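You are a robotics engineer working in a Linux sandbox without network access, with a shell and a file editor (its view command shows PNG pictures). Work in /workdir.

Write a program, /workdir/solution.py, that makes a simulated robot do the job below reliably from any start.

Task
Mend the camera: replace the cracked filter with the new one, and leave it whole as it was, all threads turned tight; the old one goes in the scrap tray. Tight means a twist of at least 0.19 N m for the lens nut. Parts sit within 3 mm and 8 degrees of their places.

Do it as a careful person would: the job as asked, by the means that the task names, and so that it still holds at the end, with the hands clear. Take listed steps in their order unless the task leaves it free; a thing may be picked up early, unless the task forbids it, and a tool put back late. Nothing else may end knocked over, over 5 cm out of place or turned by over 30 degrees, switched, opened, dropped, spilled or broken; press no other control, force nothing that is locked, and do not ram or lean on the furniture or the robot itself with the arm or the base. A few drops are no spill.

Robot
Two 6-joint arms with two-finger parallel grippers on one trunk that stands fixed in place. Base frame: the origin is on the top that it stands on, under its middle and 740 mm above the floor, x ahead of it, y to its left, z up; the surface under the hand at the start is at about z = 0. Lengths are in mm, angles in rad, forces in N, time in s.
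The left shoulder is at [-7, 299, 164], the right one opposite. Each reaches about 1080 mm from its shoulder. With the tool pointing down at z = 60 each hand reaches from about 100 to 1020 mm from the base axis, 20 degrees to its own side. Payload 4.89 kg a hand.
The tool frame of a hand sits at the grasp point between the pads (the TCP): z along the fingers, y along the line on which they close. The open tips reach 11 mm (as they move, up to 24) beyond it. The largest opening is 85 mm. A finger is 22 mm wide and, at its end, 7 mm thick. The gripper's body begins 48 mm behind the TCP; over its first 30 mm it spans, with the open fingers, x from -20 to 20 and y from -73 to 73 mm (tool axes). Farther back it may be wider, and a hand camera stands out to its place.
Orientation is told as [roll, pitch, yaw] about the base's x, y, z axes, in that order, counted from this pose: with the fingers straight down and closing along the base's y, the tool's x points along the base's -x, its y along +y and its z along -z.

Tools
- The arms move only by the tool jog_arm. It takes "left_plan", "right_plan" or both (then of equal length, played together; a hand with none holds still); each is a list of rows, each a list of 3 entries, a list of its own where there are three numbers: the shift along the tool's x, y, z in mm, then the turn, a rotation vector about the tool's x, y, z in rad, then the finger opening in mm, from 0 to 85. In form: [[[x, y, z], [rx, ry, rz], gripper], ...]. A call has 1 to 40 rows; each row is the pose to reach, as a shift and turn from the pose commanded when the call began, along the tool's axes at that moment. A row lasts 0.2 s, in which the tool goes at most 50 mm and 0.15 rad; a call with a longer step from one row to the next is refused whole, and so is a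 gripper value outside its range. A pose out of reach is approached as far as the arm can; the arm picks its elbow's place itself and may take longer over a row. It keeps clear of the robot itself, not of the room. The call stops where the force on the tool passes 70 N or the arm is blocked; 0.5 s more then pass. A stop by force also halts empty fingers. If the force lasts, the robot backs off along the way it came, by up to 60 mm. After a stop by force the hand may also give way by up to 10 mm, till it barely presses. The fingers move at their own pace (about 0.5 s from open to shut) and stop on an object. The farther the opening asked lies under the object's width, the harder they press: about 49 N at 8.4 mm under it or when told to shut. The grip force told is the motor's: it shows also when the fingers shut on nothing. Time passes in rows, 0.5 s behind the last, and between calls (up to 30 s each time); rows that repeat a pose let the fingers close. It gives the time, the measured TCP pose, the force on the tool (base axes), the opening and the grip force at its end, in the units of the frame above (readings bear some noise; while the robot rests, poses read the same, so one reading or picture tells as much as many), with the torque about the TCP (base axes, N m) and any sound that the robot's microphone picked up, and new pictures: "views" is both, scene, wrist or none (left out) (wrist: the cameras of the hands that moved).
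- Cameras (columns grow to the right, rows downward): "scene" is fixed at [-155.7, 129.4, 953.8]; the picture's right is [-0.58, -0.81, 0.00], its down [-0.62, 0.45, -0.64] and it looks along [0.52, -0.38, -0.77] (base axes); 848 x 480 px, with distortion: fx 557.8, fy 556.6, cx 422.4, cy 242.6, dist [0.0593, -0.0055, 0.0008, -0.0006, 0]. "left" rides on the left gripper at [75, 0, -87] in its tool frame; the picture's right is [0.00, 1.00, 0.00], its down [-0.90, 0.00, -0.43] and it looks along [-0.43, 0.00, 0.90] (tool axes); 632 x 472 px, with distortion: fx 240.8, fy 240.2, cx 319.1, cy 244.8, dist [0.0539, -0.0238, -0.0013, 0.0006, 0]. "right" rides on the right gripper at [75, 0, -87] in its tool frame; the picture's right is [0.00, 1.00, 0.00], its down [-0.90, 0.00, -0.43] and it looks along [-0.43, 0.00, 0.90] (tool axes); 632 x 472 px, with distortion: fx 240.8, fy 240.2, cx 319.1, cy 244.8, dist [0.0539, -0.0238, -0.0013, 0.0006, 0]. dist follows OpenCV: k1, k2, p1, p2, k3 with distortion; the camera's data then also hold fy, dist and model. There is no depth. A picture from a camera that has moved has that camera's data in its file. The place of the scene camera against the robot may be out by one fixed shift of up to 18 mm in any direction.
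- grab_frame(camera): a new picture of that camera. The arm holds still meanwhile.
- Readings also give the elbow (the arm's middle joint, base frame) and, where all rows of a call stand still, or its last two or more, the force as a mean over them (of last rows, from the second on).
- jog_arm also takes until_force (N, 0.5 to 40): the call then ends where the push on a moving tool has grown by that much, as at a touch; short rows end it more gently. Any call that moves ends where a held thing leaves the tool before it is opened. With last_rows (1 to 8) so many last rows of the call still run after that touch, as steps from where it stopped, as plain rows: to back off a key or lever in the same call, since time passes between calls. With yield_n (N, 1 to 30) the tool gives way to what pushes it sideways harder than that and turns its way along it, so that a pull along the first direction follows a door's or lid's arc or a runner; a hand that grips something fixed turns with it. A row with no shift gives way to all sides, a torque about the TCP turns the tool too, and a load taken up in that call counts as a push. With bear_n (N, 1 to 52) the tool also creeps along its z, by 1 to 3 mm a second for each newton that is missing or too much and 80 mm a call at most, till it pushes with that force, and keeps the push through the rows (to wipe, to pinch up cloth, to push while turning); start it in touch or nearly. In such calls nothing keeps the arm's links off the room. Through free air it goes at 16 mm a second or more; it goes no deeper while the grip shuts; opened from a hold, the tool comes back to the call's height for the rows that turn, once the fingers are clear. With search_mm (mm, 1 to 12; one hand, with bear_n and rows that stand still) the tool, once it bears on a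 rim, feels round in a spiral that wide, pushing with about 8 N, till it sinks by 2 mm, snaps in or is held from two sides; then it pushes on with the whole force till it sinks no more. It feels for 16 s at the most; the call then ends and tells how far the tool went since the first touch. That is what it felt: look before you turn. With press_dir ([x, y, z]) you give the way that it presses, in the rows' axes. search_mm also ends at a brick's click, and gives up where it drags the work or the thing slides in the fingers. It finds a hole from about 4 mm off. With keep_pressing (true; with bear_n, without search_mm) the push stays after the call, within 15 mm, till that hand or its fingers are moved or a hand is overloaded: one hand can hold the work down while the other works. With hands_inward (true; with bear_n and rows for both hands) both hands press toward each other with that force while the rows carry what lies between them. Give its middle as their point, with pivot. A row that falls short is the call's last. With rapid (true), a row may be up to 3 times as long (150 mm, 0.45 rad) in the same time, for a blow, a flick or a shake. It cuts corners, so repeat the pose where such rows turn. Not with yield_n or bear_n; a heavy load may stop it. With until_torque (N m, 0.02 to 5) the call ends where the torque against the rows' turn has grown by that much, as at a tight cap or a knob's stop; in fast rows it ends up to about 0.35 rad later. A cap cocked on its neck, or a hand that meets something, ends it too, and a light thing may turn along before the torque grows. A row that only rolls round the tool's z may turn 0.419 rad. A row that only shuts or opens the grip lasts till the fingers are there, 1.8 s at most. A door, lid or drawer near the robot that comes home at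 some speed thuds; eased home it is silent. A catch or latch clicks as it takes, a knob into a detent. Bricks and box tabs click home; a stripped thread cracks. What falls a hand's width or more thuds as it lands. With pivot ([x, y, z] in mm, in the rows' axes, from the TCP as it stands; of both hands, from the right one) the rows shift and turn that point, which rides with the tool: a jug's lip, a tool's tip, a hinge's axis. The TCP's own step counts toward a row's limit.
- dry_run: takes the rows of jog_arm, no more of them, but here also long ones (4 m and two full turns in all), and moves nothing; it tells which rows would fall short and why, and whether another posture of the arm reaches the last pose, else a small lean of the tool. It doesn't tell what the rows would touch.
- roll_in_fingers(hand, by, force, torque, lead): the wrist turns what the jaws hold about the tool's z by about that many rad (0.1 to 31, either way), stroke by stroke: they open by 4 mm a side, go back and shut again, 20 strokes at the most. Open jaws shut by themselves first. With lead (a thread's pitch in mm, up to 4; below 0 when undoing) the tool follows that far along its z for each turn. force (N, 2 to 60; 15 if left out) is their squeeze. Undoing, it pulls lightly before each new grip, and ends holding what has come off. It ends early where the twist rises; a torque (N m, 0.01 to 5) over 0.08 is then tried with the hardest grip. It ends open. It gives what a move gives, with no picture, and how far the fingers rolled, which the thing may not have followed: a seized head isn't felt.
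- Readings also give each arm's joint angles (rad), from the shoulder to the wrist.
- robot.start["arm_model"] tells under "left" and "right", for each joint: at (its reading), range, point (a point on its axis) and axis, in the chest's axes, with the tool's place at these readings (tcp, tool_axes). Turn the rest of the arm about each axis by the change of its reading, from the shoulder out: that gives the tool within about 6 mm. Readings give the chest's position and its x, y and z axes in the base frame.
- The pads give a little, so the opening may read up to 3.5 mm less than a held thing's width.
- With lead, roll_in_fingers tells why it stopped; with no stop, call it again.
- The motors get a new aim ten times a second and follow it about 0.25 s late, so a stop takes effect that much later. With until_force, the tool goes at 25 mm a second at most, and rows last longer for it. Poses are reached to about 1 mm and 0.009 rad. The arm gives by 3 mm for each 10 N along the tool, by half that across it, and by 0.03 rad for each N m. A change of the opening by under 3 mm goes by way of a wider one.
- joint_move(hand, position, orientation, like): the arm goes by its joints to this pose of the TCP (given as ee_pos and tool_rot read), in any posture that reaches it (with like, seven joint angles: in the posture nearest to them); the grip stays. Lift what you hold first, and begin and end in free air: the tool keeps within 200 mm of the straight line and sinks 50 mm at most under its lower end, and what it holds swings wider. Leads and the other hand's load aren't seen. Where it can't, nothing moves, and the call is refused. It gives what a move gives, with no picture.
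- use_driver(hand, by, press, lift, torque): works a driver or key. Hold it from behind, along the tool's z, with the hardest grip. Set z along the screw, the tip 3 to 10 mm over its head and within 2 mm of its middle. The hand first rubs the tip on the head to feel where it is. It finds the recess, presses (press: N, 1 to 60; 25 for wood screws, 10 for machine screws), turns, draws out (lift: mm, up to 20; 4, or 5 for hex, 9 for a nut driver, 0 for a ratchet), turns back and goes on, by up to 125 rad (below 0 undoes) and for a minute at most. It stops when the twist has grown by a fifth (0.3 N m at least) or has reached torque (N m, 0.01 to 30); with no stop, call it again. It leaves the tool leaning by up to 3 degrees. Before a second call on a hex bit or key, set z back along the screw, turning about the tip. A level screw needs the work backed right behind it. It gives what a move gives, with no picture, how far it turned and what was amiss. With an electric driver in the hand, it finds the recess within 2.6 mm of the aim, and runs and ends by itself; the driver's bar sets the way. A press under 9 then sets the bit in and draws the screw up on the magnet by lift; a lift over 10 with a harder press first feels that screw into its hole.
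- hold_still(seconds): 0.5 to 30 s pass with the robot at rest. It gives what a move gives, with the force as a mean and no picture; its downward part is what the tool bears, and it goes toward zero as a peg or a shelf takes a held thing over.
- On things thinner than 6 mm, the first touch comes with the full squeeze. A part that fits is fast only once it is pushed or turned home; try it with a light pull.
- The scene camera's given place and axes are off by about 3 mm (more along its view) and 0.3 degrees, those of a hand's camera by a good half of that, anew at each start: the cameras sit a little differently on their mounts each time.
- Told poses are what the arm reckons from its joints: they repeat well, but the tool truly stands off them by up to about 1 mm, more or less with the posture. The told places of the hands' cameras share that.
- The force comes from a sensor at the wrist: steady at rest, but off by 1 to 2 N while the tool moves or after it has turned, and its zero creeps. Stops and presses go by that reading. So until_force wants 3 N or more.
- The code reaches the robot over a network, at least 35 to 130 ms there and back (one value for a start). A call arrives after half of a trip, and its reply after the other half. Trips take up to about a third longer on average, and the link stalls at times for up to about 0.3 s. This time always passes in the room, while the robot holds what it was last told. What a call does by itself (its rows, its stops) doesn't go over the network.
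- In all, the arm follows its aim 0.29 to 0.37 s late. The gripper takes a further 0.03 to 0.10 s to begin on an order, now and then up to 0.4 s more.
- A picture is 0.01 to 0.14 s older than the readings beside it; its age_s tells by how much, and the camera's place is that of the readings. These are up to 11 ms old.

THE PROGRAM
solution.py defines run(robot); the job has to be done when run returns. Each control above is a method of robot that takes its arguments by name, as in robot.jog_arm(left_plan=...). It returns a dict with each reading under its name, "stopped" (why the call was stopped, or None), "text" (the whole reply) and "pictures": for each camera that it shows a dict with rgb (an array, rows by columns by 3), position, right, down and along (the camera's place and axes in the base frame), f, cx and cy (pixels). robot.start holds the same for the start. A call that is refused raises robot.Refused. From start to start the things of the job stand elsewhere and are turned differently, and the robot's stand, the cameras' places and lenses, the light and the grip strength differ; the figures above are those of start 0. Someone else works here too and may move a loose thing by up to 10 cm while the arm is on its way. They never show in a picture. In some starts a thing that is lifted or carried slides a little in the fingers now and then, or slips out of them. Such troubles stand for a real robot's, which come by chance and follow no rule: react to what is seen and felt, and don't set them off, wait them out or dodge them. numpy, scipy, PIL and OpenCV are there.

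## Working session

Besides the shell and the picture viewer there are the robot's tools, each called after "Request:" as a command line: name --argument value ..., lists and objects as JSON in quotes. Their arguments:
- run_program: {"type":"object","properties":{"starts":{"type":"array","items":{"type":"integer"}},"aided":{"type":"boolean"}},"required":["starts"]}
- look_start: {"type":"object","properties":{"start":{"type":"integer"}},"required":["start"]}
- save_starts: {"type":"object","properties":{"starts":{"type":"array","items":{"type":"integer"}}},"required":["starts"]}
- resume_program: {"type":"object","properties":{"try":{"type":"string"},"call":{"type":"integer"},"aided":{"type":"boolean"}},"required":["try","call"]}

Start 0 reads:
time_s: 0.0
left_ee_pos: [561.0, -9.6, 332.5]
left_tool_rot: [0.0, 0.0, 0.0]
left_contact_force: [0.0, 0.0, 0.0]
left_torque: [0.0, 0.0, 0.0]
left_gripper_width: 85.3
left_finger_force: 0.0
left_joint angles: [0.504, 0.372, 0.0, 1.161, 1.532, 1.571, 0.504]
left_elbow: [191.8, 339.0, 560.0]
right_ee_pos: [586.9, -534.0, 350.2]
right_tool_rot: [0.0, 0.0, -0.002]
right_contact_force: [0.0, 0.0, 0.0]
right_torque: [0.0, 0.0, 0.0]
right_gripper_width: 85.3
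right_finger_force: 0.1
right_joint angles: [-0.464, 0.072, 0.0, 1.489, 1.56, 1.571, -0.463]
right_elbow: [90.2, -427.0, 588.0]
chest position: [0.0, -0.0, 164.0]
chest axes: [[1.0, -0.0002, 0.0], [0.0002, 1.0, 0.0], [0.0, 0.0, 1.0]]
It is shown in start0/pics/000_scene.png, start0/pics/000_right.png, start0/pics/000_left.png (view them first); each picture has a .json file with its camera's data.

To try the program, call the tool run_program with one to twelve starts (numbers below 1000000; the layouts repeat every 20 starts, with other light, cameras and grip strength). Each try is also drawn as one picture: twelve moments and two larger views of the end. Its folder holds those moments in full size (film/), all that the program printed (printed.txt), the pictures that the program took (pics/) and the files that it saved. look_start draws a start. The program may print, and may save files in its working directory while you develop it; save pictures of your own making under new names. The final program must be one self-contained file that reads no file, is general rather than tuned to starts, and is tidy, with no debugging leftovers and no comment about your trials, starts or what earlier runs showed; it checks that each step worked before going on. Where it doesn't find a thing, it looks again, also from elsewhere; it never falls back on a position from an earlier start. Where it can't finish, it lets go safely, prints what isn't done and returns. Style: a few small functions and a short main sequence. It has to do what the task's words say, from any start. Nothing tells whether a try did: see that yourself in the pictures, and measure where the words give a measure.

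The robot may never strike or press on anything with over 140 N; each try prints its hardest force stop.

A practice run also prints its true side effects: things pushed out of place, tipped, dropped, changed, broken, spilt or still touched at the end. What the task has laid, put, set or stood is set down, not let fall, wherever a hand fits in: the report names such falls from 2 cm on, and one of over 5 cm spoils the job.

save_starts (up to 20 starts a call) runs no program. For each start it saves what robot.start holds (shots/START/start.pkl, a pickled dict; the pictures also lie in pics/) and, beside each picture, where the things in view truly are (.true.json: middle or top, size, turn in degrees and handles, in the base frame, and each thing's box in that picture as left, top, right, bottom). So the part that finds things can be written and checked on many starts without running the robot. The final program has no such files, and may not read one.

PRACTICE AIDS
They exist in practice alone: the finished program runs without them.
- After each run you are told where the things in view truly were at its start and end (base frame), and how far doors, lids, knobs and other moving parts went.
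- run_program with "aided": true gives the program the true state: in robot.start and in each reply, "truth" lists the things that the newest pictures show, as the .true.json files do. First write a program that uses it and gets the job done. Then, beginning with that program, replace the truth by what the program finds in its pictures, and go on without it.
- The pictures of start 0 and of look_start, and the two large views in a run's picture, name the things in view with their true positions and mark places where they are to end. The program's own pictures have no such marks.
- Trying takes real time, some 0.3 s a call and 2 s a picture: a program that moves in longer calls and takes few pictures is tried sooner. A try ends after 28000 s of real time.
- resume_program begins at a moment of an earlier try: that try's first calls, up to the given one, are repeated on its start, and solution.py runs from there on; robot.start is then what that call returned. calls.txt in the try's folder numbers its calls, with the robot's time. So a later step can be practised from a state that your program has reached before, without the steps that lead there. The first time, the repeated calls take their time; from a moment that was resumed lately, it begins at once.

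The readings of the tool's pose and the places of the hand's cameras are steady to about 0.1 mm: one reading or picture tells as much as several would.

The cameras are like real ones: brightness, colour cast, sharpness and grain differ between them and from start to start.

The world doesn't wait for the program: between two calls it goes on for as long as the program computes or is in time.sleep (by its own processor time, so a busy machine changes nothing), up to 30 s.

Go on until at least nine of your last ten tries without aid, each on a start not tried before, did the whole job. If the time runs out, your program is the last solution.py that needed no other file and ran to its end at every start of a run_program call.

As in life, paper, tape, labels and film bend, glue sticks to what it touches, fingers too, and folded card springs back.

```bash
cd /workdir; ls -laR . | head -50; cat start0/pics/*.json; nproc; free -g; python3 -c "import cv2, scipy, numpy; print(cv2.__version__, scipy.__version__, numpy.__version__)"
```

```text
.:
total 16
drwxr-xr-x  4 agent agent 4096 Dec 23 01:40 .
drwxr-xr-x 22 root  root  4096 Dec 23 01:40 ..
drwxr-xr-x  2 agent agent 4096 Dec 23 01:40 pics
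drwxr-xr-x  3 agent agent 4096 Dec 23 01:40 start0

./pics:
total 8
drwxr-xr-x 2 agent agent 4096 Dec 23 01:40 .
drwxr-xr-x 4 agent agent 4096 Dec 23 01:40 ..

./start0:
total 12
drwxr-xr-x 3 agent agent 4096 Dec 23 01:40 .
drwxr-xr-x 4 agent agent 4096 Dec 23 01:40 ..
drwxr-xr-x 2 agent agent 4096 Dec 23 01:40 pics

./start0/pics:
total 1276
drwxr-xr-x 2 agent agent   4096 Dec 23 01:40 .
drwxr-xr-x 3 agent agent   4096 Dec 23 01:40 ..
-rw-r--r-- 1 agent agent    272 Jan  1  1970 000_left.json
-rw-r--r-- 1 agent agent 406912 Jan  1  1970 000_left.png
-rw-r--r-- 1 agent agent    268 Jan  1  1970 000_right.json
-rw-r--r-- 1 agent agent 364143 Jan  1  1970 000_right.png
-rw-r--r-- 1 agent agent    276 Jan  1  1970 000_scene.json
-rw-r--r-- 1 agent agent 508105 Jan  1  1970 000_scene.png
{"position": [487.3, -9.4, 420.7], "right": [-0.0004, 1.0, -0.0011], "down": [0.9025, 0.0009, 0.4306], "along": [0.4306, -0.0007, -0.9025], "f": 240.8, "cx": 319.1, "cy": 244.8, "fy": 240.2, "dist": [0.0539, -0.0238, -0.0013, 0.0006, 0], "model": "radial", "age_s": 0.091}{"position": [512.2, -532.5, 438.6], "right": [0.0008, 1.0, -0.0016], "down": [0.902, 0.0, 0.4319], "along": [0.4319, -0.0019, -0.902], "f": 240.8, "cx": 319.1, "cy": 244.8, "fy": 240.2, "dist": [0.0539, -0.0238, -0.0013, 0.0006, 0], "model": "radial", "age_s": 0.082}{"position": [-155.7, 129.4, 953.8], "right": [-0.5843, -0.8115, 0.0], "down": [-0.6221, 0.4479, -0.6422], "along": [0.5212, -0.3753, -0.7665], "f": 557.8, "cx": 422.4, "cy": 242.6, "fy": 556.6, "dist": [0.0593, -0.0055, 0.0008, -0.0006, 0], "model": "radial", "age_s": 0.069}2
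               total        used        free      shared  buff/cache   available
Mem:               3           0           3           0           0           3
Swap:              0           0           0
4.12.0 1.16.1 2.3.5
```

View /workdir/start0/pics/000_scene.png

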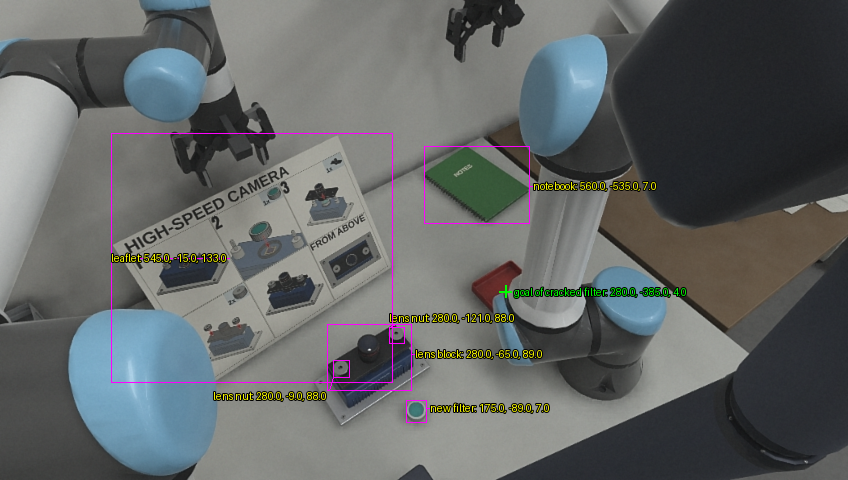

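View /workdir/start0/pics/000_right.png

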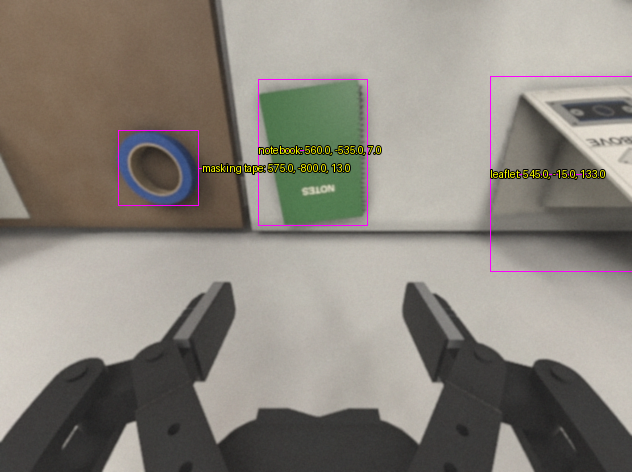

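View /workdir/start0/pics/000_left.png

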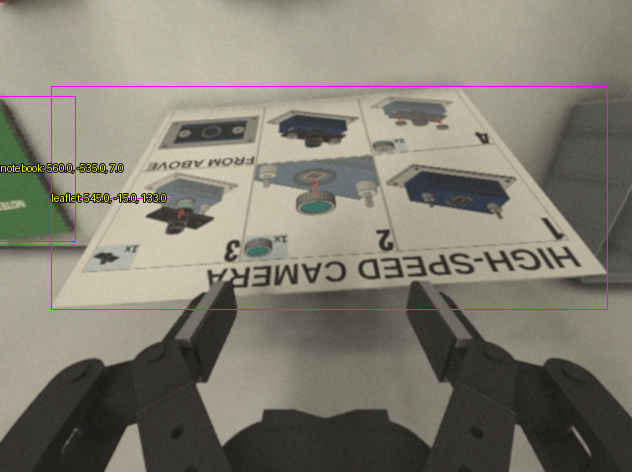

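Request:
save_starts --starts '[0,1,2,3,4,5,6,7,8,9,10,11,12,13,14,15,16,17,18,19]'

```text
shots/0: start.pkl, pics/000_scene.true.json, pics/000_right.true.json, pics/000_left.true.json
shots/1: start.pkl, pics/000_scene.true.json, pics/000_right.true.json, pics/000_left.true.json
shots/2: start.pkl, pics/000_scene.true.json, pics/000_right.true.json, pics/000_left.true.json
shots/3: start.pkl, pics/000_scene.true.json, pics/000_right.true.json, pics/000_left.true.json
shots/4: start.pkl, pics/000_scene.true.json, pics/000_right.true.json, pics/000_left.true.json
shots/5: start.pkl, pics/000_scene.true.json, pics/000_right.true.json, pics/000_left.true.json
shots/6: start.pkl, pics/000_scene.true.json, pics/000_right.true.json, pics/000_left.true.json
shots/7: start.pkl, pics/000_scene.true.json, pics/000_right.true.json, pics/000_left.true.json
shots/8: start.pkl, pics/000_scene.true.json, pics/000_right.true.json, pics/000_left.true.json
shots/9: start.pkl, pics/000_scene.true.json, pics/000_right.true.json, pics/000_left.true.json
shots/10: start.pkl, pics/000_scene.true.json, pics/000_right.true.json, pics/000_left.true.json
shots/11: start.pkl, pics/000_scene.true.json, pics/000_right.true.json, pics/000_left.true.json
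shots/12: start.pkl, pics/000_scene.true.json, pics/000_right.true.json, pics/000_left.true.json
shots/13: start.pkl, pics/000_scene.true.json, pics/000_right.true.json, pics/000_left.true.json
shots/14: start.pkl, pics/000_scene.true.json, pics/000_right.true.json, pics/000_left.true.json
shots/15: start.pkl, pics/000_scene.true.json, pics/000_right.true.json, pics/000_left.true.json
shots/16: start.pkl, pics/000_scene.true.json, pics/000_right.true.json, pics/000_left.true.json
shots/17: start.pkl, pics/000_scene.true.json, pics/000_right.true.json, pics/000_left.true.json
shots/18: start.pkl, pics/000_scene.true.json, pics/000_right.true.json, pics/000_left.true.json
shots/19: start.pkl, pics/000_scene.true.json, pics/000_right.true.json, pics/000_left.true.json
```

```bash
cd /workdir; ls -R shots | head -40; cat shots/0/pics/*scene*.true.json; ls pics | head
```

```text
shots:
0
1
10
11
12
13
14
15
16
17
18
19
2
3
4
5
6
7
8
9

shots/0:
pics
start.pkl

shots/0/pics:
000_left.json
000_left.png
000_left.true.json
000_right.json
000_right.png
000_right.true.json
000_scene.json
000_scene.png
000_scene.true.json

shots/1:
pics
start.pkl
{"time_s": 0.0, "things": [{"name": "new filter", "centre": [175.0, -89.0, 7.0], "size": [34.0, 34.0, 14.0], "yaw": -114.0, "tilt": 0, "foot_top_z": [0.0, 14.0], "box": [406, 400, 426, 422]}, {"name": "lens block", "centre": [280.0, -65.0, 89.0], "size": [138.0, 52.0, 59.0], "yaw": -90.0, "tilt": 0, "foot_top_z": [59.0, 118.0], "box": [327, 324, 411, 390]}, {"name": "lens nut", "centre": [280.0, -9.0, 88.0], "size": [26.0, 26.0, 15.0], "yaw": -90.0, "tilt": 0, "foot_top_z": [80.0, 95.0], "box": [333, 360, 349, 377]}, {"name": "lens nut", "centre": [280.0, -121.0, 88.0], "size": [26.0, 26.0, 15.0], "yaw": -90.0, "tilt": 0, "foot_top_z": [80.0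, 95.0], "box": [389, 327, 404, 343]}, {"name": "scrap tray", "top": [280.0, -385.0, 4.0], "size": [104.0, 84.0], "yaw": -90.0}, {"name": "leaflet", "centre": [545.0, -15.0, 133.0], "size": [420.0, 193.0, 265.0], "yaw": -86.0, "tilt": 0, "foot_top_z": [0.0, 265.0], "box": [111, 133, 392, 382]}, {"name": "notebook", "centre": [560.0, -535.0, 7.0], "size": [155.0, 210.0, 13.0], "yaw": -83.0, "tilt": 0, "foot_top_z": [0.0, 13.0], "box": [424, 146, 529, 223]}, {"name": "masking tape", "centre": [575.0, -800.0, 13.0], "size": [112.0, 112.0, 25.0], "yaw": -90.0, "tilt": 0, "foot_top_z": [0.0, 25.0]}]}
```

```bash
cd /workdir; cat > dump.py <<'E'
import json,pickle
for s in range(20):
    d=pickle.load(open(f'shots/{s}/start.pkl','rb'))
    print('==',s,d['left_ee_pos'],d['right_ee_pos'],d['pictures']['scene']['position'], d['pictures']['scene']['along'], d['chest position'])
    t=json.load(open(f'shots/{s}/pics/000_scene.true.json'))
    for x in t['things']:
        print('   ',x['name'],x.get('centre',x.get('top')),x['size'],x['yaw'])
E
python3 dump.py; python3 -c "
import pickle
d=pickle.load(open('shots/0/start.pkl','rb'))
for k,v in d.items():
    if k!='pictures': print(k,':',v)
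print({k:v for k,v in d['pictures']['left'].items() if k!='rgb'})
"
python3 -c "
from PIL import Image
for k in range(2):
  im=Image.new('RGB',(848*2,480*3))
  for i in range(6):
    im.paste(Image.open(f'shots/{i+6*k+1}/pics/000_scene.png'),(848*(i%2),480*(i//2)))
  im.save(f'pics/m{k}.png')
"
```

```text
== 0 [561.0, -9.6, 332.5] [586.9, -534.0, 350.2] [-155.7  129.4  953.8] [ 0.5212 -0.3753 -0.7665] [0.0, -0.0, 164.0]
    new filter [175.0, -89.0, 7.0] [34.0, 34.0, 14.0] -114.0
    lens block [280.0, -65.0, 89.0] [138.0, 52.0, 59.0] -90.0
    lens nut [280.0, -9.0, 88.0] [26.0, 26.0, 15.0] -90.0
    lens nut [280.0, -121.0, 88.0] [26.0, 26.0, 15.0] -90.0
    scrap tray [280.0, -385.0, 4.0] [104.0, 84.0] -90.0
    leaflet [545.0, -15.0, 133.0] [420.0, 193.0, 265.0] -86.0
    notebook [560.0, -535.0, 7.0] [155.0, 210.0, 13.0] -83.0
    masking tape [575.0, -800.0, 13.0] [112.0, 112.0, 25.0] -90.0
== 1 [459.9, 534.2, 369.1] [386.2, 48.0, 299.0] [-584.5 -449.5 1054.8] [ 0.5433  0.4415 -0.7141] [0.2, -0.0, 163.9]
    new filter [100.0, -39.0, 7.0] [34.0, 34.0, 14.0] 66.0
    lens block [130.0, 135.0, 89.0] [138.0, 52.0, 59.0] -90.0
    lens nut [130.0, 191.0, 88.0] [26.0, 26.0, 15.0] -90.0
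    lens nut [130.0, 79.0, 88.0] [26.0, 26.0, 15.0] -90.0
    scrap tray [142.0, -142.0, 4.0] [104.0, 84.0] 78.0
    leaflet [372.0, 39.0, 133.0] [420.0, 193.0, 265.0] -100.0
    parts bin [420.0, 635.0, 63.0] [150.0, 235.0, 125.0] -90.0
    scrap tray [142.0, -142.0, 11.0] [110.0, 90.0, 22.0] 78.0
== 2 [386.9, -37.5, 350.0] [391.9, -465.2, 339.1] [-25.6 717.8 510.5] [ 0.1462 -0.901  -0.4084] [0.1, -0.1, 164.0]
    lens block [130.0, -65.0, 89.0] [138.0, 52.0, 59.0] -90.0
    lens nut [130.0, -9.0, 88.0] [26.0, 26.0, 15.0] -90.0
    lens nut [130.0, -121.0, 88.0] [26.0, 26.0, 15.0] -90.0
    scrap tray [143.0, -258.0, 4.0] [104.0, 84.0] 163.0
    leaflet [375.0, 53.0, 133.0] [420.0, 193.0, 265.0] -96.0
    notebook [410.0, -535.0, 7.0] [155.0, 210.0, 13.0] -83.0
== 3 [385.6, -45.6, 378.7] [516.3, -541.3, 333.7] [116.5 672.5 541.2] [ 0.1796 -0.8781 -0.4435] [0.1, -0.1, 164.0]
    new filter [322.0, -238.0, 7.0] [34.0, 34.0, 14.0] 117.0
    lens block [230.0, -65.0, 89.0] [138.0, 52.0, 59.0] -90.0
    lens nut [230.0, -9.0, 88.0] [26.0, 26.0, 15.0] -90.0
    lens nut [230.0, -121.0, 88.0] [26.0, 26.0, 15.0] -90.0
    scrap tray [165.0, -291.0, 4.0] [104.0, 84.0] -27.0
    leaflet [449.0, 26.0, 133.0] [420.0, 193.0, 265.0] -98.0
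    notebook [510.0, -535.0, 7.0] [155.0, 210.0, 13.0] -83.0
    masking tape [525.0, -800.0, 13.0] [112.0, 112.0, 25.0] -90.0
== 4 [501.8, 250.6, 325.5] [530.7, -181.9, 300.1] [-109.1  108.7  973.5] [ 0.4117 -0.0848 -0.9074] [0.1, 0.0, 163.8]
    new filter [291.0, -77.0, 7.0] [34.0, 34.0, 14.0] 50.0
    lens block [180.0, 85.0, 89.0] [138.0, 52.0, 59.0] -90.0
    lens nut [180.0, 141.0, 88.0] [26.0, 26.0, 15.0] -90.0
    lens nut [180.0, 29.0, 88.0] [26.0, 26.0, 15.0] -90.0
    scrap tray [146.0, -212.0, 4.0] [104.0, 84.0] 68.0
    leaflet [432.0, 186.0, 133.0] [420.0, 193.0, 265.0] -87.0
    notebook [460.0, -385.0, 7.0] [155.0, 210.0, 13.0] -83.0
    parts bin [470.0, 585.0, 63.0] [150.0, 235.0, 125.0] -90.0
== 5 [541.5, 146.9, 341.8] [471.8, -304.1, 391.8] [-122.4  -10.3 1027.5] [ 0.4646 -0.0108 -0.8854] [0.0, -0.1, 164.0]
    new filter [81.0, -69.0, 7.0] [34.0, 34.0, 14.0] -21.0
    lens block [180.0, 35.0, 89.0] [138.0, 52.0, 59.0] -90.0
    lens nut [180.0, 91.0, 88.0] [26.0, 26.0, 15.0] -90.0
    lens nut [180.0, -21.0, 88.0] [26.0, 26.0, 15.0] -90.0
    scrap tray [156.0, -194.0, 4.0] [104.0, 84.0] -37.0
    leaflet [379.0, 134.0, 133.0] [420.0, 193.0, 265.0] -89.0
    notebook [460.0, -435.0, 7.0] [155.0, 210.0, 13.0] -83.0
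== 6 [597.2, 315.7, 326.5] [541.0, -147.5, 321.2] [  19.6 -752.2  472.9] [ 0.3057  0.8768 -0.3712] [-0.1, -0.1, 164.0]
    new filter [225.0, -70.0, 7.0] [34.0, 34.0, 14.0] 173.0
    lens block [280.0, 85.0, 89.0] [138.0, 52.0, 59.0] -90.0
    lens nut [280.0, 141.0, 88.0] [26.0, 26.0, 15.0] -90.0
    lens nut [280.0, 29.0, 88.0] [26.0, 26.0, 15.0] -90.0
    scrap tray [316.0, -189.0, 4.0] [104.0, 84.0] 134.0
    leaflet [506.0, 189.0, 133.0] [420.0, 193.0, 265.0] -79.0
    scrap tray [316.0, -189.0, 11.0] [110.0, 90.0, 22.0] 134.0
    parts bin [570.0, 585.0, 63.0] [150.0, 235.0, 125.0] -90.0
    notebook [560.0, -385.0, 7.0] [155.0, 210.0, 13.0] -83.0
== 7 [600.6, 504.0, 365.5] [602.9, -89.6, 300.9] [-404.7 -455.3  366.4] [ 0.7631  0.6136 -0.2031] [0.1, 0.0, 164.0]
    new filter [219.0, 15.0, 7.0] [34.0, 34.0, 14.0] 172.0
    lens block [330.0, 135.0, 89.0] [138.0, 52.0, 59.0] -90.0
    lens nut [330.0, 191.0, 88.0] [26.0, 26.0, 15.0] -90.0
    lens nut [330.0, 79.0, 88.0] [26.0, 26.0, 15.0] -90.0
    leaflet [588.0, 167.0, 133.0] [420.0, 193.0, 265.0] -94.0
    parts bin [620.0, 635.0, 63.0] [150.0, 235.0, 125.0] -90.0
    notebook [610.0, -335.0, 7.0] [155.0, 210.0, 13.0] -83.0
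    scrap tray [310.0, -150.0, 11.0] [110.0, 90.0, 22.0] -164.0
== 8 [490.0, 273.7, 374.4] [532.8, -175.2, 309.7] [ -77.9   45.9 1006.6] [ 0.3609 -0.0544 -0.931 ] [-0.1, 0.0, 164.1]
    new filter [150.0, -75.0, 7.0] [34.0, 34.0, 14.0] 103.0
    lens block [180.0, 85.0, 89.0] [138.0, 52.0, 59.0] -90.0
    lens nut [180.0, 141.0, 88.0] [26.0, 26.0, 15.0] -90.0
    lens nut [180.0, 29.0, 88.0] [26.0, 26.0, 15.0] -90.0
    scrap tray [180.0, -235.0, 4.0] [104.0, 84.0] -90.0
    leaflet [412.0, 128.0, 133.0] [420.0, 193.0, 265.0] -89.0
    notebook [460.0, -385.0, 7.0] [155.0, 210.0, 13.0] -83.0
== 9 [559.1, 46.0, 325.9] [501.8, -332.1, 298.1] [ 32.5 240.5 827.9] [ 0.3998 -0.4472 -0.8001] [0.1, 0.0, 163.9]
    new filter [395.0, -190.0, 7.0] [34.0, 34.0, 14.0] -89.0
    lens block [280.0, -15.0, 89.0] [138.0, 52.0, 59.0] -90.0
    lens nut [280.0, 41.0, 88.0] [26.0, 26.0, 15.0] -90.0
    lens nut [280.0, -71.0, 88.0] [26.0, 26.0, 15.0] -90.0
    scrap tray [280.0, -335.0, 4.0] [104.0, 84.0] -90.0
    leaflet [562.0, -108.0, 133.0] [420.0, 193.0, 265.0] -94.0
    notebook [560.0, -485.0, 7.0] [155.0, 210.0, 13.0] -83.0
    scrap tray [280.0, -335.0, 11.0] [110.0, 90.0, 22.0] -90.0
== 10 [520.8, 302.3, 347.1] [527.2, -190.6, 370.4] [-297.9  885.1  760.9] [ 0.5005 -0.702  -0.5066] [-0.0, -0.0, 164.1]
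    new filter [378.0, 103.0, 7.0] [34.0, 34.0, 14.0] -154.0
    lens block [280.0, 85.0, 89.0] [138.0, 52.0, 59.0] -90.0
    lens nut [280.0, 141.0, 88.0] [26.0, 26.0, 15.0] -90.0
    lens nut [280.0, 29.0, 88.0] [26.0, 26.0, 15.0] -90.0
    scrap tray [280.0, -235.0, 4.0] [104.0, 84.0] -90.0
    leaflet [540.0, 69.0, 133.0] [420.0, 193.0, 265.0] -90.0
    notebook [560.0, -385.0, 7.0] [155.0, 210.0, 13.0] -83.0
    parts bin [570.0, 585.0, 63.0] [150.0, 235.0, 125.0] -90.0
    scrap tray [280.0, -235.0, 11.0] [110.0, 90.0, 22.0] -90.0
== 11 [468.0, 309.6, 390.4] [465.4, -94.7, 394.9] [ -12.7  -68.8 1024. ] [ 0.3291  0.1066 -0.9382] [0.0, 0.1, 164.0]
    new filter [168.0, 31.0, 7.0] [34.0, 34.0, 14.0] 171.0
    lens block [280.0, 85.0, 89.0] [138.0, 52.0, 59.0] -90.0
    lens nut [280.0, 141.0, 88.0] [26.0, 26.0, 15.0] -90.0
    lens nut [280.0, 29.0, 88.0] [26.0, 26.0, 15.0] -90.0
    scrap tray [285.0, -168.0, 4.0] [104.0, 84.0] -90.0
    leaflet [551.0, -41.0, 133.0] [420.0, 193.0, 265.0] -97.0
    scrap tray [285.0, -168.0, 11.0] [110.0, 90.0, 22.0] -90.0
== 12 [474.0, 29.7, 293.8] [540.6, -386.8, 315.6] [-165.3  232.7  897.2] [ 0.4273 -0.4898 -0.76  ] [-0.0, -0.2, 163.9]
    new filter [82.0, -193.0, 7.0] [34.0, 34.0, 14.0] 158.0
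    lens block [230.0, -15.0, 89.0] [138.0, 52.0, 59.0] -90.0
    lens nut [230.0, 41.0, 88.0] [26.0, 26.0, 15.0] -90.0
    lens nut [230.0, -71.0, 88.0] [26.0, 26.0, 15.0] -90.0
    scrap tray [278.0, -176.0, 4.0] [104.0, 84.0] -150.0
    leaflet [497.0, -109.0, 133.0] [420.0, 193.0, 265.0] -85.0
    notebook [510.0, -485.0, 7.0] [155.0, 210.0, 13.0] -83.0
    scrap tray [278.0, -176.0, 11.0] [110.0, 90.0, 22.0] -150.0
== 13 [472.4, 50.1, 399.0] [450.9, -450.8, 388.4] [   5.3 -101.6  994. ] [ 0.3425 -0.0058 -0.9395] [0.0, -0.0, 164.1]
    new filter [280.0, -229.0, 7.0] [34.0, 34.0, 14.0] -59.0
    lens block [230.0, -15.0, 89.0] [138.0, 52.0, 59.0] -90.0
    lens nut [230.0, 41.0, 88.0] [26.0, 26.0, 15.0] -90.0
    lens nut [230.0, -71.0, 88.0] [26.0, 26.0, 15.0] -90.0
    scrap tray [230.0, -335.0, 4.0] [104.0, 84.0] -90.0
    leaflet [489.0, -114.0, 133.0] [420.0, 193.0, 265.0] -87.0
    notebook [510.0, -485.0, 7.0] [155.0, 210.0, 13.0] -83.0
== 14 [384.8, -51.3, 311.9] [462.0, -504.2, 345.3] [-375.5  192.7  837.6] [ 0.5468 -0.3919 -0.7399] [0.1, -0.1, 164.0]
    new filter [165.0, -186.0, 7.0] [34.0, 34.0, 14.0] 51.0
    lens block [130.0, -15.0, 89.0] [138.0, 52.0, 59.0] -90.0
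    lens nut [130.0, 41.0, 88.0] [26.0, 26.0, 15.0] -90.0
    lens nut [130.0, -71.0, 88.0] [26.0, 26.0, 15.0] -90.0
    scrap tray [46.0, -178.0, 4.0] [104.0, 84.0] 137.0
    leaflet [351.0, -27.0, 133.0] [420.0, 193.0, 265.0] -81.0
    notebook [410.0, -485.0, 7.0] [155.0, 210.0, 13.0] -83.0
    masking tape [425.0, -750.0, 13.0] [112.0, 112.0, 25.0] -90.0
== 15 [526.2, 194.6, 323.9] [454.1, -329.1, 369.9] [-94.7 -13.6 824.4] [ 0.3975 -0.0826 -0.9139] [-0.1, 0.0, 164.1]
    new filter [310.0, -164.0, 7.0] [34.0, 34.0, 14.0] 108.0
    lens block [230.0, 35.0, 89.0] [138.0, 52.0, 59.0] -90.0
    lens nut [230.0, 91.0, 88.0] [26.0, 26.0, 15.0] -90.0
    lens nut [230.0, -21.0, 88.0] [26.0, 26.0, 15.0] -90.0
    scrap tray [170.0, -247.0, 4.0] [104.0, 84.0] -22.0
    leaflet [392.0, 165.0, 133.0] [420.0, 193.0, 265.0] -84.0
    notebook [510.0, -435.0, 7.0] [155.0, 210.0, 13.0] -83.0
    parts bin [520.0, 535.0, 63.0] [150.0, 235.0, 125.0] -90.0
== 16 [472.0, 304.4, 374.8] [542.1, -145.1, 363.7] [ 37.1 638.6 651.1] [ 0.4001 -0.7196 -0.5675] [0.1, 0.1, 164.0]
    new filter [461.0, -91.0, 7.0] [34.0, 34.0, 14.0] 131.0
    lens block [330.0, 85.0, 89.0] [138.0, 52.0, 59.0] -90.0
    lens nut [330.0, 141.0, 88.0] [26.0, 26.0, 15.0] -90.0
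    lens nut [330.0, 29.0, 88.0] [26.0, 26.0, 15.0] -90.0
    scrap tray [305.0, -141.0, 4.0] [104.0, 84.0] 155.0
    leaflet [615.0, 48.0, 133.0] [420.0, 193.0, 265.0] -91.0
    scrap tray [305.0, -141.0, 11.0] [110.0, 90.0, 22.0] 155.0
    notebook [610.0, -385.0, 7.0] [155.0, 210.0, 13.0] -83.0
== 17 [453.1, 141.9, 346.8] [449.1, -336.9, 392.4] [ -95.5   90.8 1022.5] [ 0.3459 -0.2035 -0.9159] [0.0, 0.1, 164.0]
    new filter [59.0, -208.0, 7.0] [34.0, 34.0, 14.0] 14.0
    lens block [130.0, 35.0, 89.0] [138.0, 52.0, 59.0] -90.0
    lens nut [130.0, 91.0, 88.0] [26.0, 26.0, 15.0] -90.0
    lens nut [130.0, -21.0, 88.0] [26.0, 26.0, 15.0] -90.0
    scrap tray [170.0, -137.0, 4.0] [104.0, 84.0] 84.0
    leaflet [394.0, -67.0, 133.0] [420.0, 193.0, 265.0] -95.0
    notebook [410.0, -435.0, 7.0] [155.0, 210.0, 13.0] -83.0
== 18 [540.5, 148.4, 346.5] [520.3, -210.0, 307.9] [192.2 560.2 695. ] [ 0.3186 -0.6336 -0.705 ] [0.1, -0.1, 164.1]
    new filter [383.0, -97.0, 7.0] [34.0, 34.0, 14.0] 91.0
    lens block [330.0, 35.0, 89.0] [138.0, 52.0, 59.0] -90.0
    lens nut [330.0, 91.0, 88.0] [26.0, 26.0, 15.0] -90.0
    lens nut [330.0, -21.0, 88.0] [26.0, 26.0, 15.0] -90.0
    scrap tray [343.0, -258.0, 4.0] [104.0, 84.0] 167.0
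    leaflet [586.0, 65.0, 133.0] [420.0, 193.0, 265.0] -94.0
    scrap tray [343.0, -258.0, 11.0] [110.0, 90.0, 22.0] 167.0
    notebook [610.0, -435.0, 7.0] [155.0, 210.0, 13.0] -83.0
== 19 [446.0, 162.6, 352.6] [430.7, -199.3, 305.0] [-111.7  -30.7 1023. ] [ 0.2896 -0.0448 -0.9561] [-0.1, -0.2, 164.0]
    new filter [230.0, -12.0, 7.0] [34.0, 34.0, 14.0] -147.0
    lens block [130.0, 35.0, 89.0] [138.0, 52.0, 59.0] -90.0
    lens nut [130.0, 91.0, 88.0] [26.0, 26.0, 15.0] -90.0
    lens nut [130.0, -21.0, 88.0] [26.0, 26.0, 15.0] -90.0
    scrap tray [45.0, -236.0, 4.0] [104.0, 84.0] 93.0
    leaflet [395.0, -66.0, 133.0] [420.0, 193.0, 265.0] -83.0
    notebook [410.0, -435.0, 7.0] [155.0, 210.0, 13.0] -83.0
stopped : None
text : time_s: 0.0
left_ee_pos: [561.0, -9.6, 332.5]
left_tool_rot: [0.0, 0.0, 0.0]
left_contact_force: [0.0, 0.0, 0.0]
left_torque: [0.0, 0.0, 0.0]
left_gripper_width: 85.3
left_finger_force: 0.0
left_joint angles: [0.504, 0.372, 0.0, 1.161, 1.532, 1.571, 0.504]
left_elbow: [191.8, 339.0, 560.0]
right_ee_pos: [586.9, -534.0, 350.2]
right_tool_rot: [0.0, 0.0, -0.002]
right_contact_force: [0.0, 0.0, 0.0]
right_torque: [0.0, 0.0, 0.0]
right_gripper_width: 85.3
right_finger_force: 0.1
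right_joint angles: [-0.464, 0.072, 0.0, 1.489, 1.56, 1.571, -0.463]
right_elbow: [90.2, -427.0, 588.0]
chest position: [0.0, -0.0, 164.0]
chest axes: [[1.0, -0.0002, 0.0], [0.0002, 1.0, 0.0], [0.0, 0.0, 1.0]]
time_s : 0.0
left_ee_pos : [561.0, -9.6, 332.5]
left_tool_rot : [0.0, 0.0, 0.0]
left_contact_force : [0.0, 0.0, 0.0]
left_torque : [0.0, 0.0, 0.0]
left_gripper_width : 85.3
left_finger_force : 0.0
left_joint angles : [0.504, 0.372, 0.0, 1.161, 1.532, 1.571, 0.504]
left_elbow : [191.8, 339.0, 560.0]
right_ee_pos : [586.9, -534.0, 350.2]
right_tool_rot : [0.0, 0.0, -0.002]
right_contact_force : [0.0, 0.0, 0.0]
right_torque : [0.0, 0.0, 0.0]
right_gripper_width : 85.3
right_finger_force : 0.1
right_joint angles : [-0.464, 0.072, 0.0, 1.489, 1.56, 1.571, -0.463]
right_elbow : [90.2, -427.0, 588.0]
chest position : [0.0, -0.0, 164.0]
chest axes : [[1.0, -0.0002, 0.0], [0.0002, 1.0, 0.0], [0.0, 0.0, 1.0]]
arm_model : {'left': {'at': [0.50423, 0.3721, 0.0, 1.16082, 1.53257, 1.57062, 0.5044], 'range': [[-2.96706, 2.96706], [-1.65806, 1.95477], [0.0, 0.0], [0.03491, 2.86234], [-1.15192, 4.76475], [-2.96706, 2.96706], [-3.05433, 3.05433]], 'point': [[60.0, 420.0, 0.0], [-6.7, 299.2, 0.0], [-6.7, 299.2, 0.0], [191.9, 339.2, 396.0], [534.9, 150.0, 410.8], [473.5, 38.8, 410.8], [561.0, -9.5, 310.8]], 'axis': [[0.0, 0.0, -1.0], [0.4831, 0.8755, 0.0], [0.0, 0.0, 0.0], [0.4831, 0.8755, 0.0], [-0.4831, -0.8755, 0.0], [0.8755, -0.4831, -0.0003], [0.0003, 0.0, 1.0]], 'slides': [False, False, False, False, False, False, False], 'tcp': [561.0, -9.5, 168.8], 'tool_axes': [[-1.0, -0.0001, 0.0003], [-0.0001, 1.0, 0.0], [-0.0003, 0.0, -1.0]]}, 'right': {'at': [-0.46356, 0.07103, 0.0, 1.48824, 1.56015, 1.57115, -0.46199], 'range': [[-2.96706, 2.96706], [-1.65806, 1.95477], [0.0, 0.0], [0.03491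, 2.86234], [-1.15192, 4.76475], [-2.96706, 2.96706], [-3.05433, 3.05433]], 'point': [[60.0, -420.0, 0.0], [121.7, -296.6, 0.0], [121.7, -296.6, 0.0], [90.1, -427.2, 424.0], [440.7, -602.5, 428.5], [497.5, -488.9, 428.5], [587.0, -533.6, 328.6]], 'axis': [[0.0, 0.0, 1.0], [0.4471, 0.8945, 0.0], [0.0, 0.0, 0.0], [0.4471, 0.8945, 0.0], [-0.4471, -0.8945, 0.0], [-0.8945, 0.4471, -0.001], [0.0008, -0.0007, -1.0]], 'slides': [False, False, False, False, False, False, False], 'tcp': [587.1, -533.7, 186.6], 'tool_axes': [[-1.0, 0.0015, -0.0008], [0.0015, 1.0, -0.0007], [0.0008, -0.0007, -1.0]]}}
{'position': array([487.3,  -9.4, 420.7]), 'right': array([-4.0e-04,  1.0e+00, -1.1e-03]), 'down': array([9.025e-01, 9.000e-04, 4.306e-01]), 'along': array([ 4.306e-01, -7.000e-04, -9.025e-01]), 'f': 240.8, 'cx': 319.1, 'cy': 244.8, 'fy': 240.2, 'dist': array([ 0.0539, -0.0238, -0.0013,  0.0006,  0.    ]), 'model': 'radial', 'age_s': 0.091}
```

View /workdir/pics/m0.png

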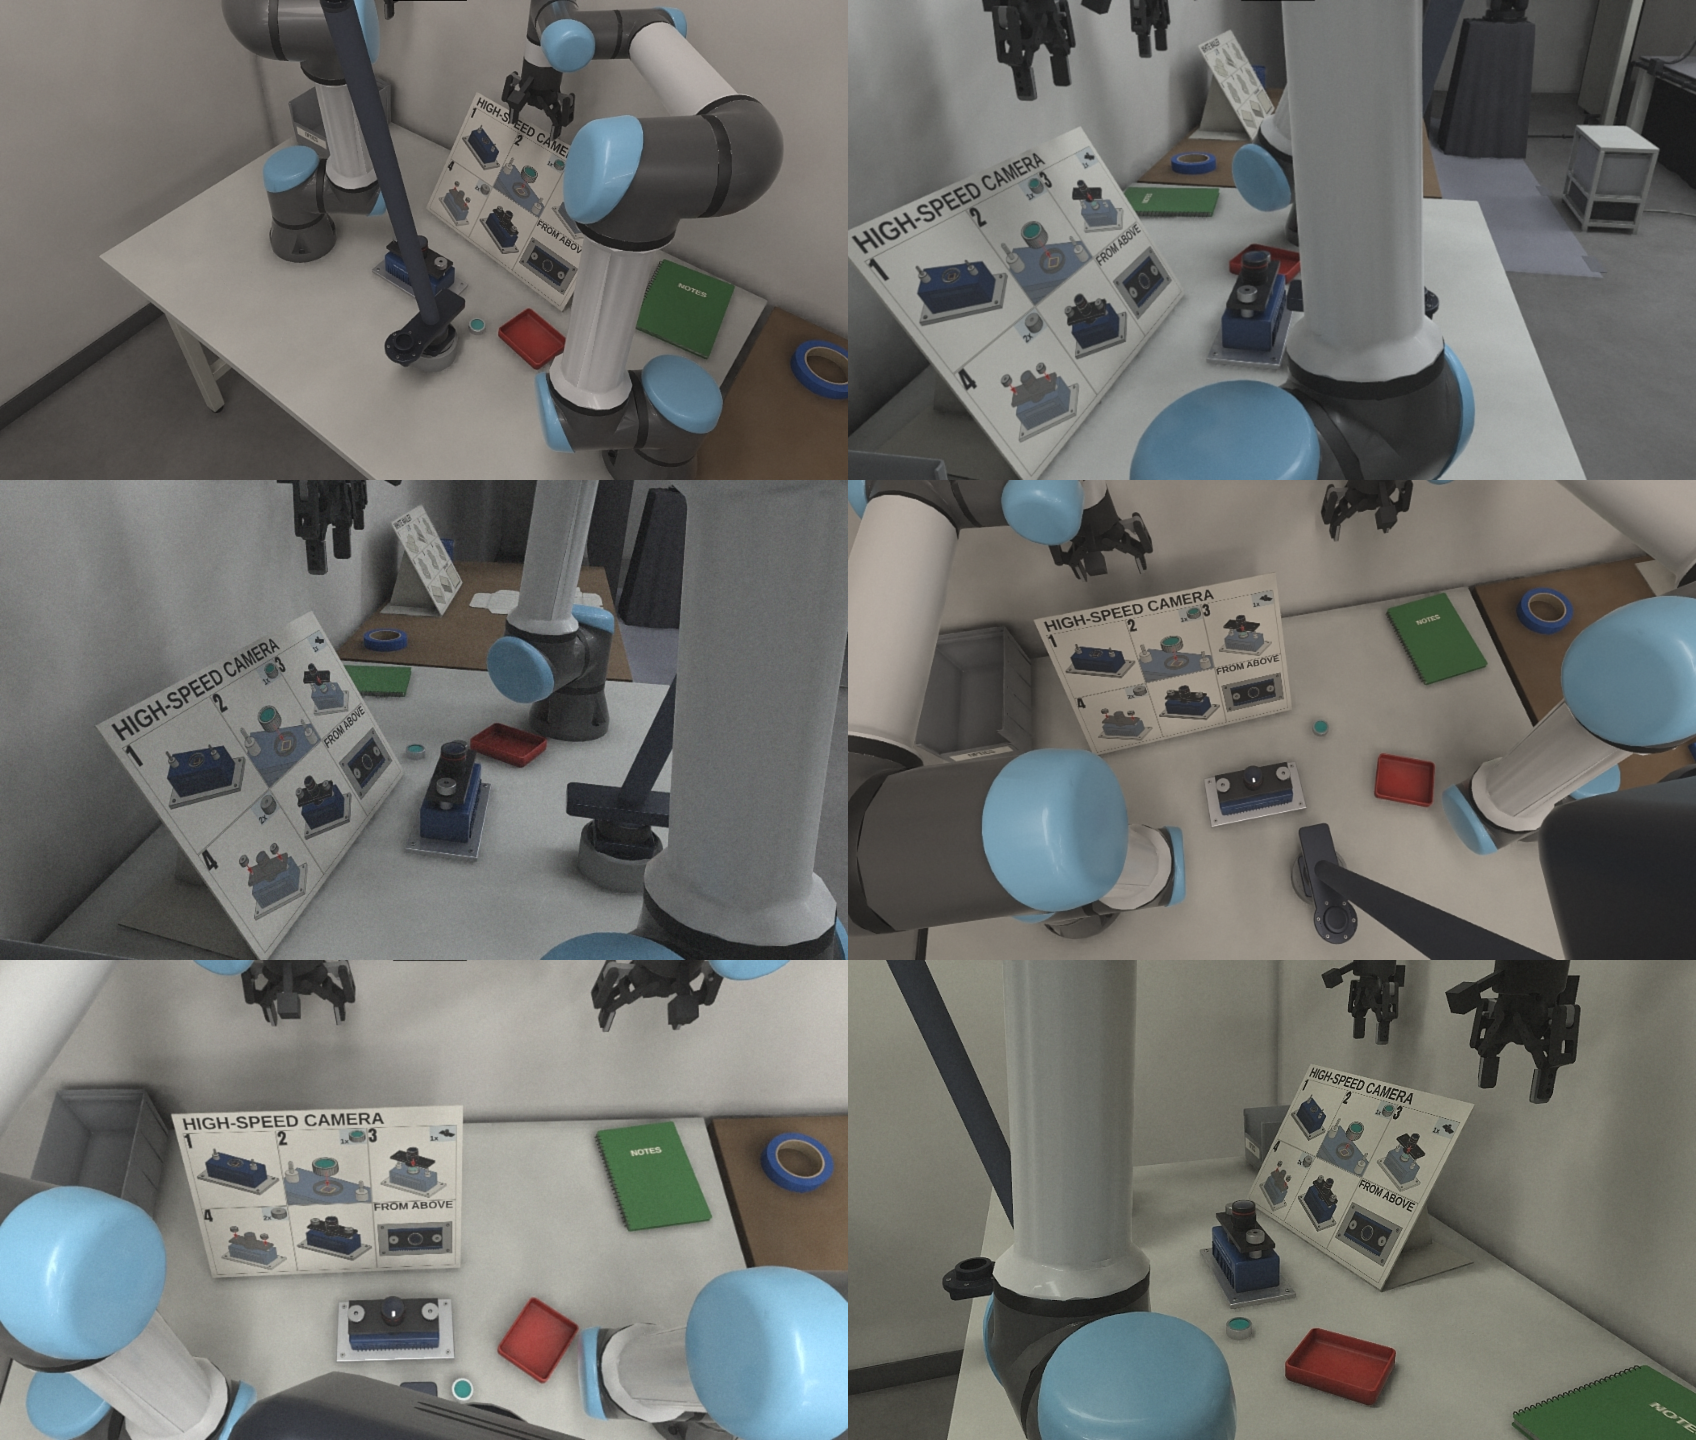

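```bash
cd /workdir; python3 -c "
from PIL import Image
im=Image.new('RGB',(565*3,320*5))
for i in range(13):
    im.paste(Image.open(f'shots/{i+7}/pics/000_scene.png').resize((565,320),Image.LANCZOS),(565*(i%3),320*(i//3)))
im.save(f'pics/m1.png')
a=Image.open('shots/5/pics/000_scene.png').crop((160,135,480,325)).resize((1600,950),Image.LANCZOS)
a.save('pics/leaf.png')
"
```

```text
(no output)
```

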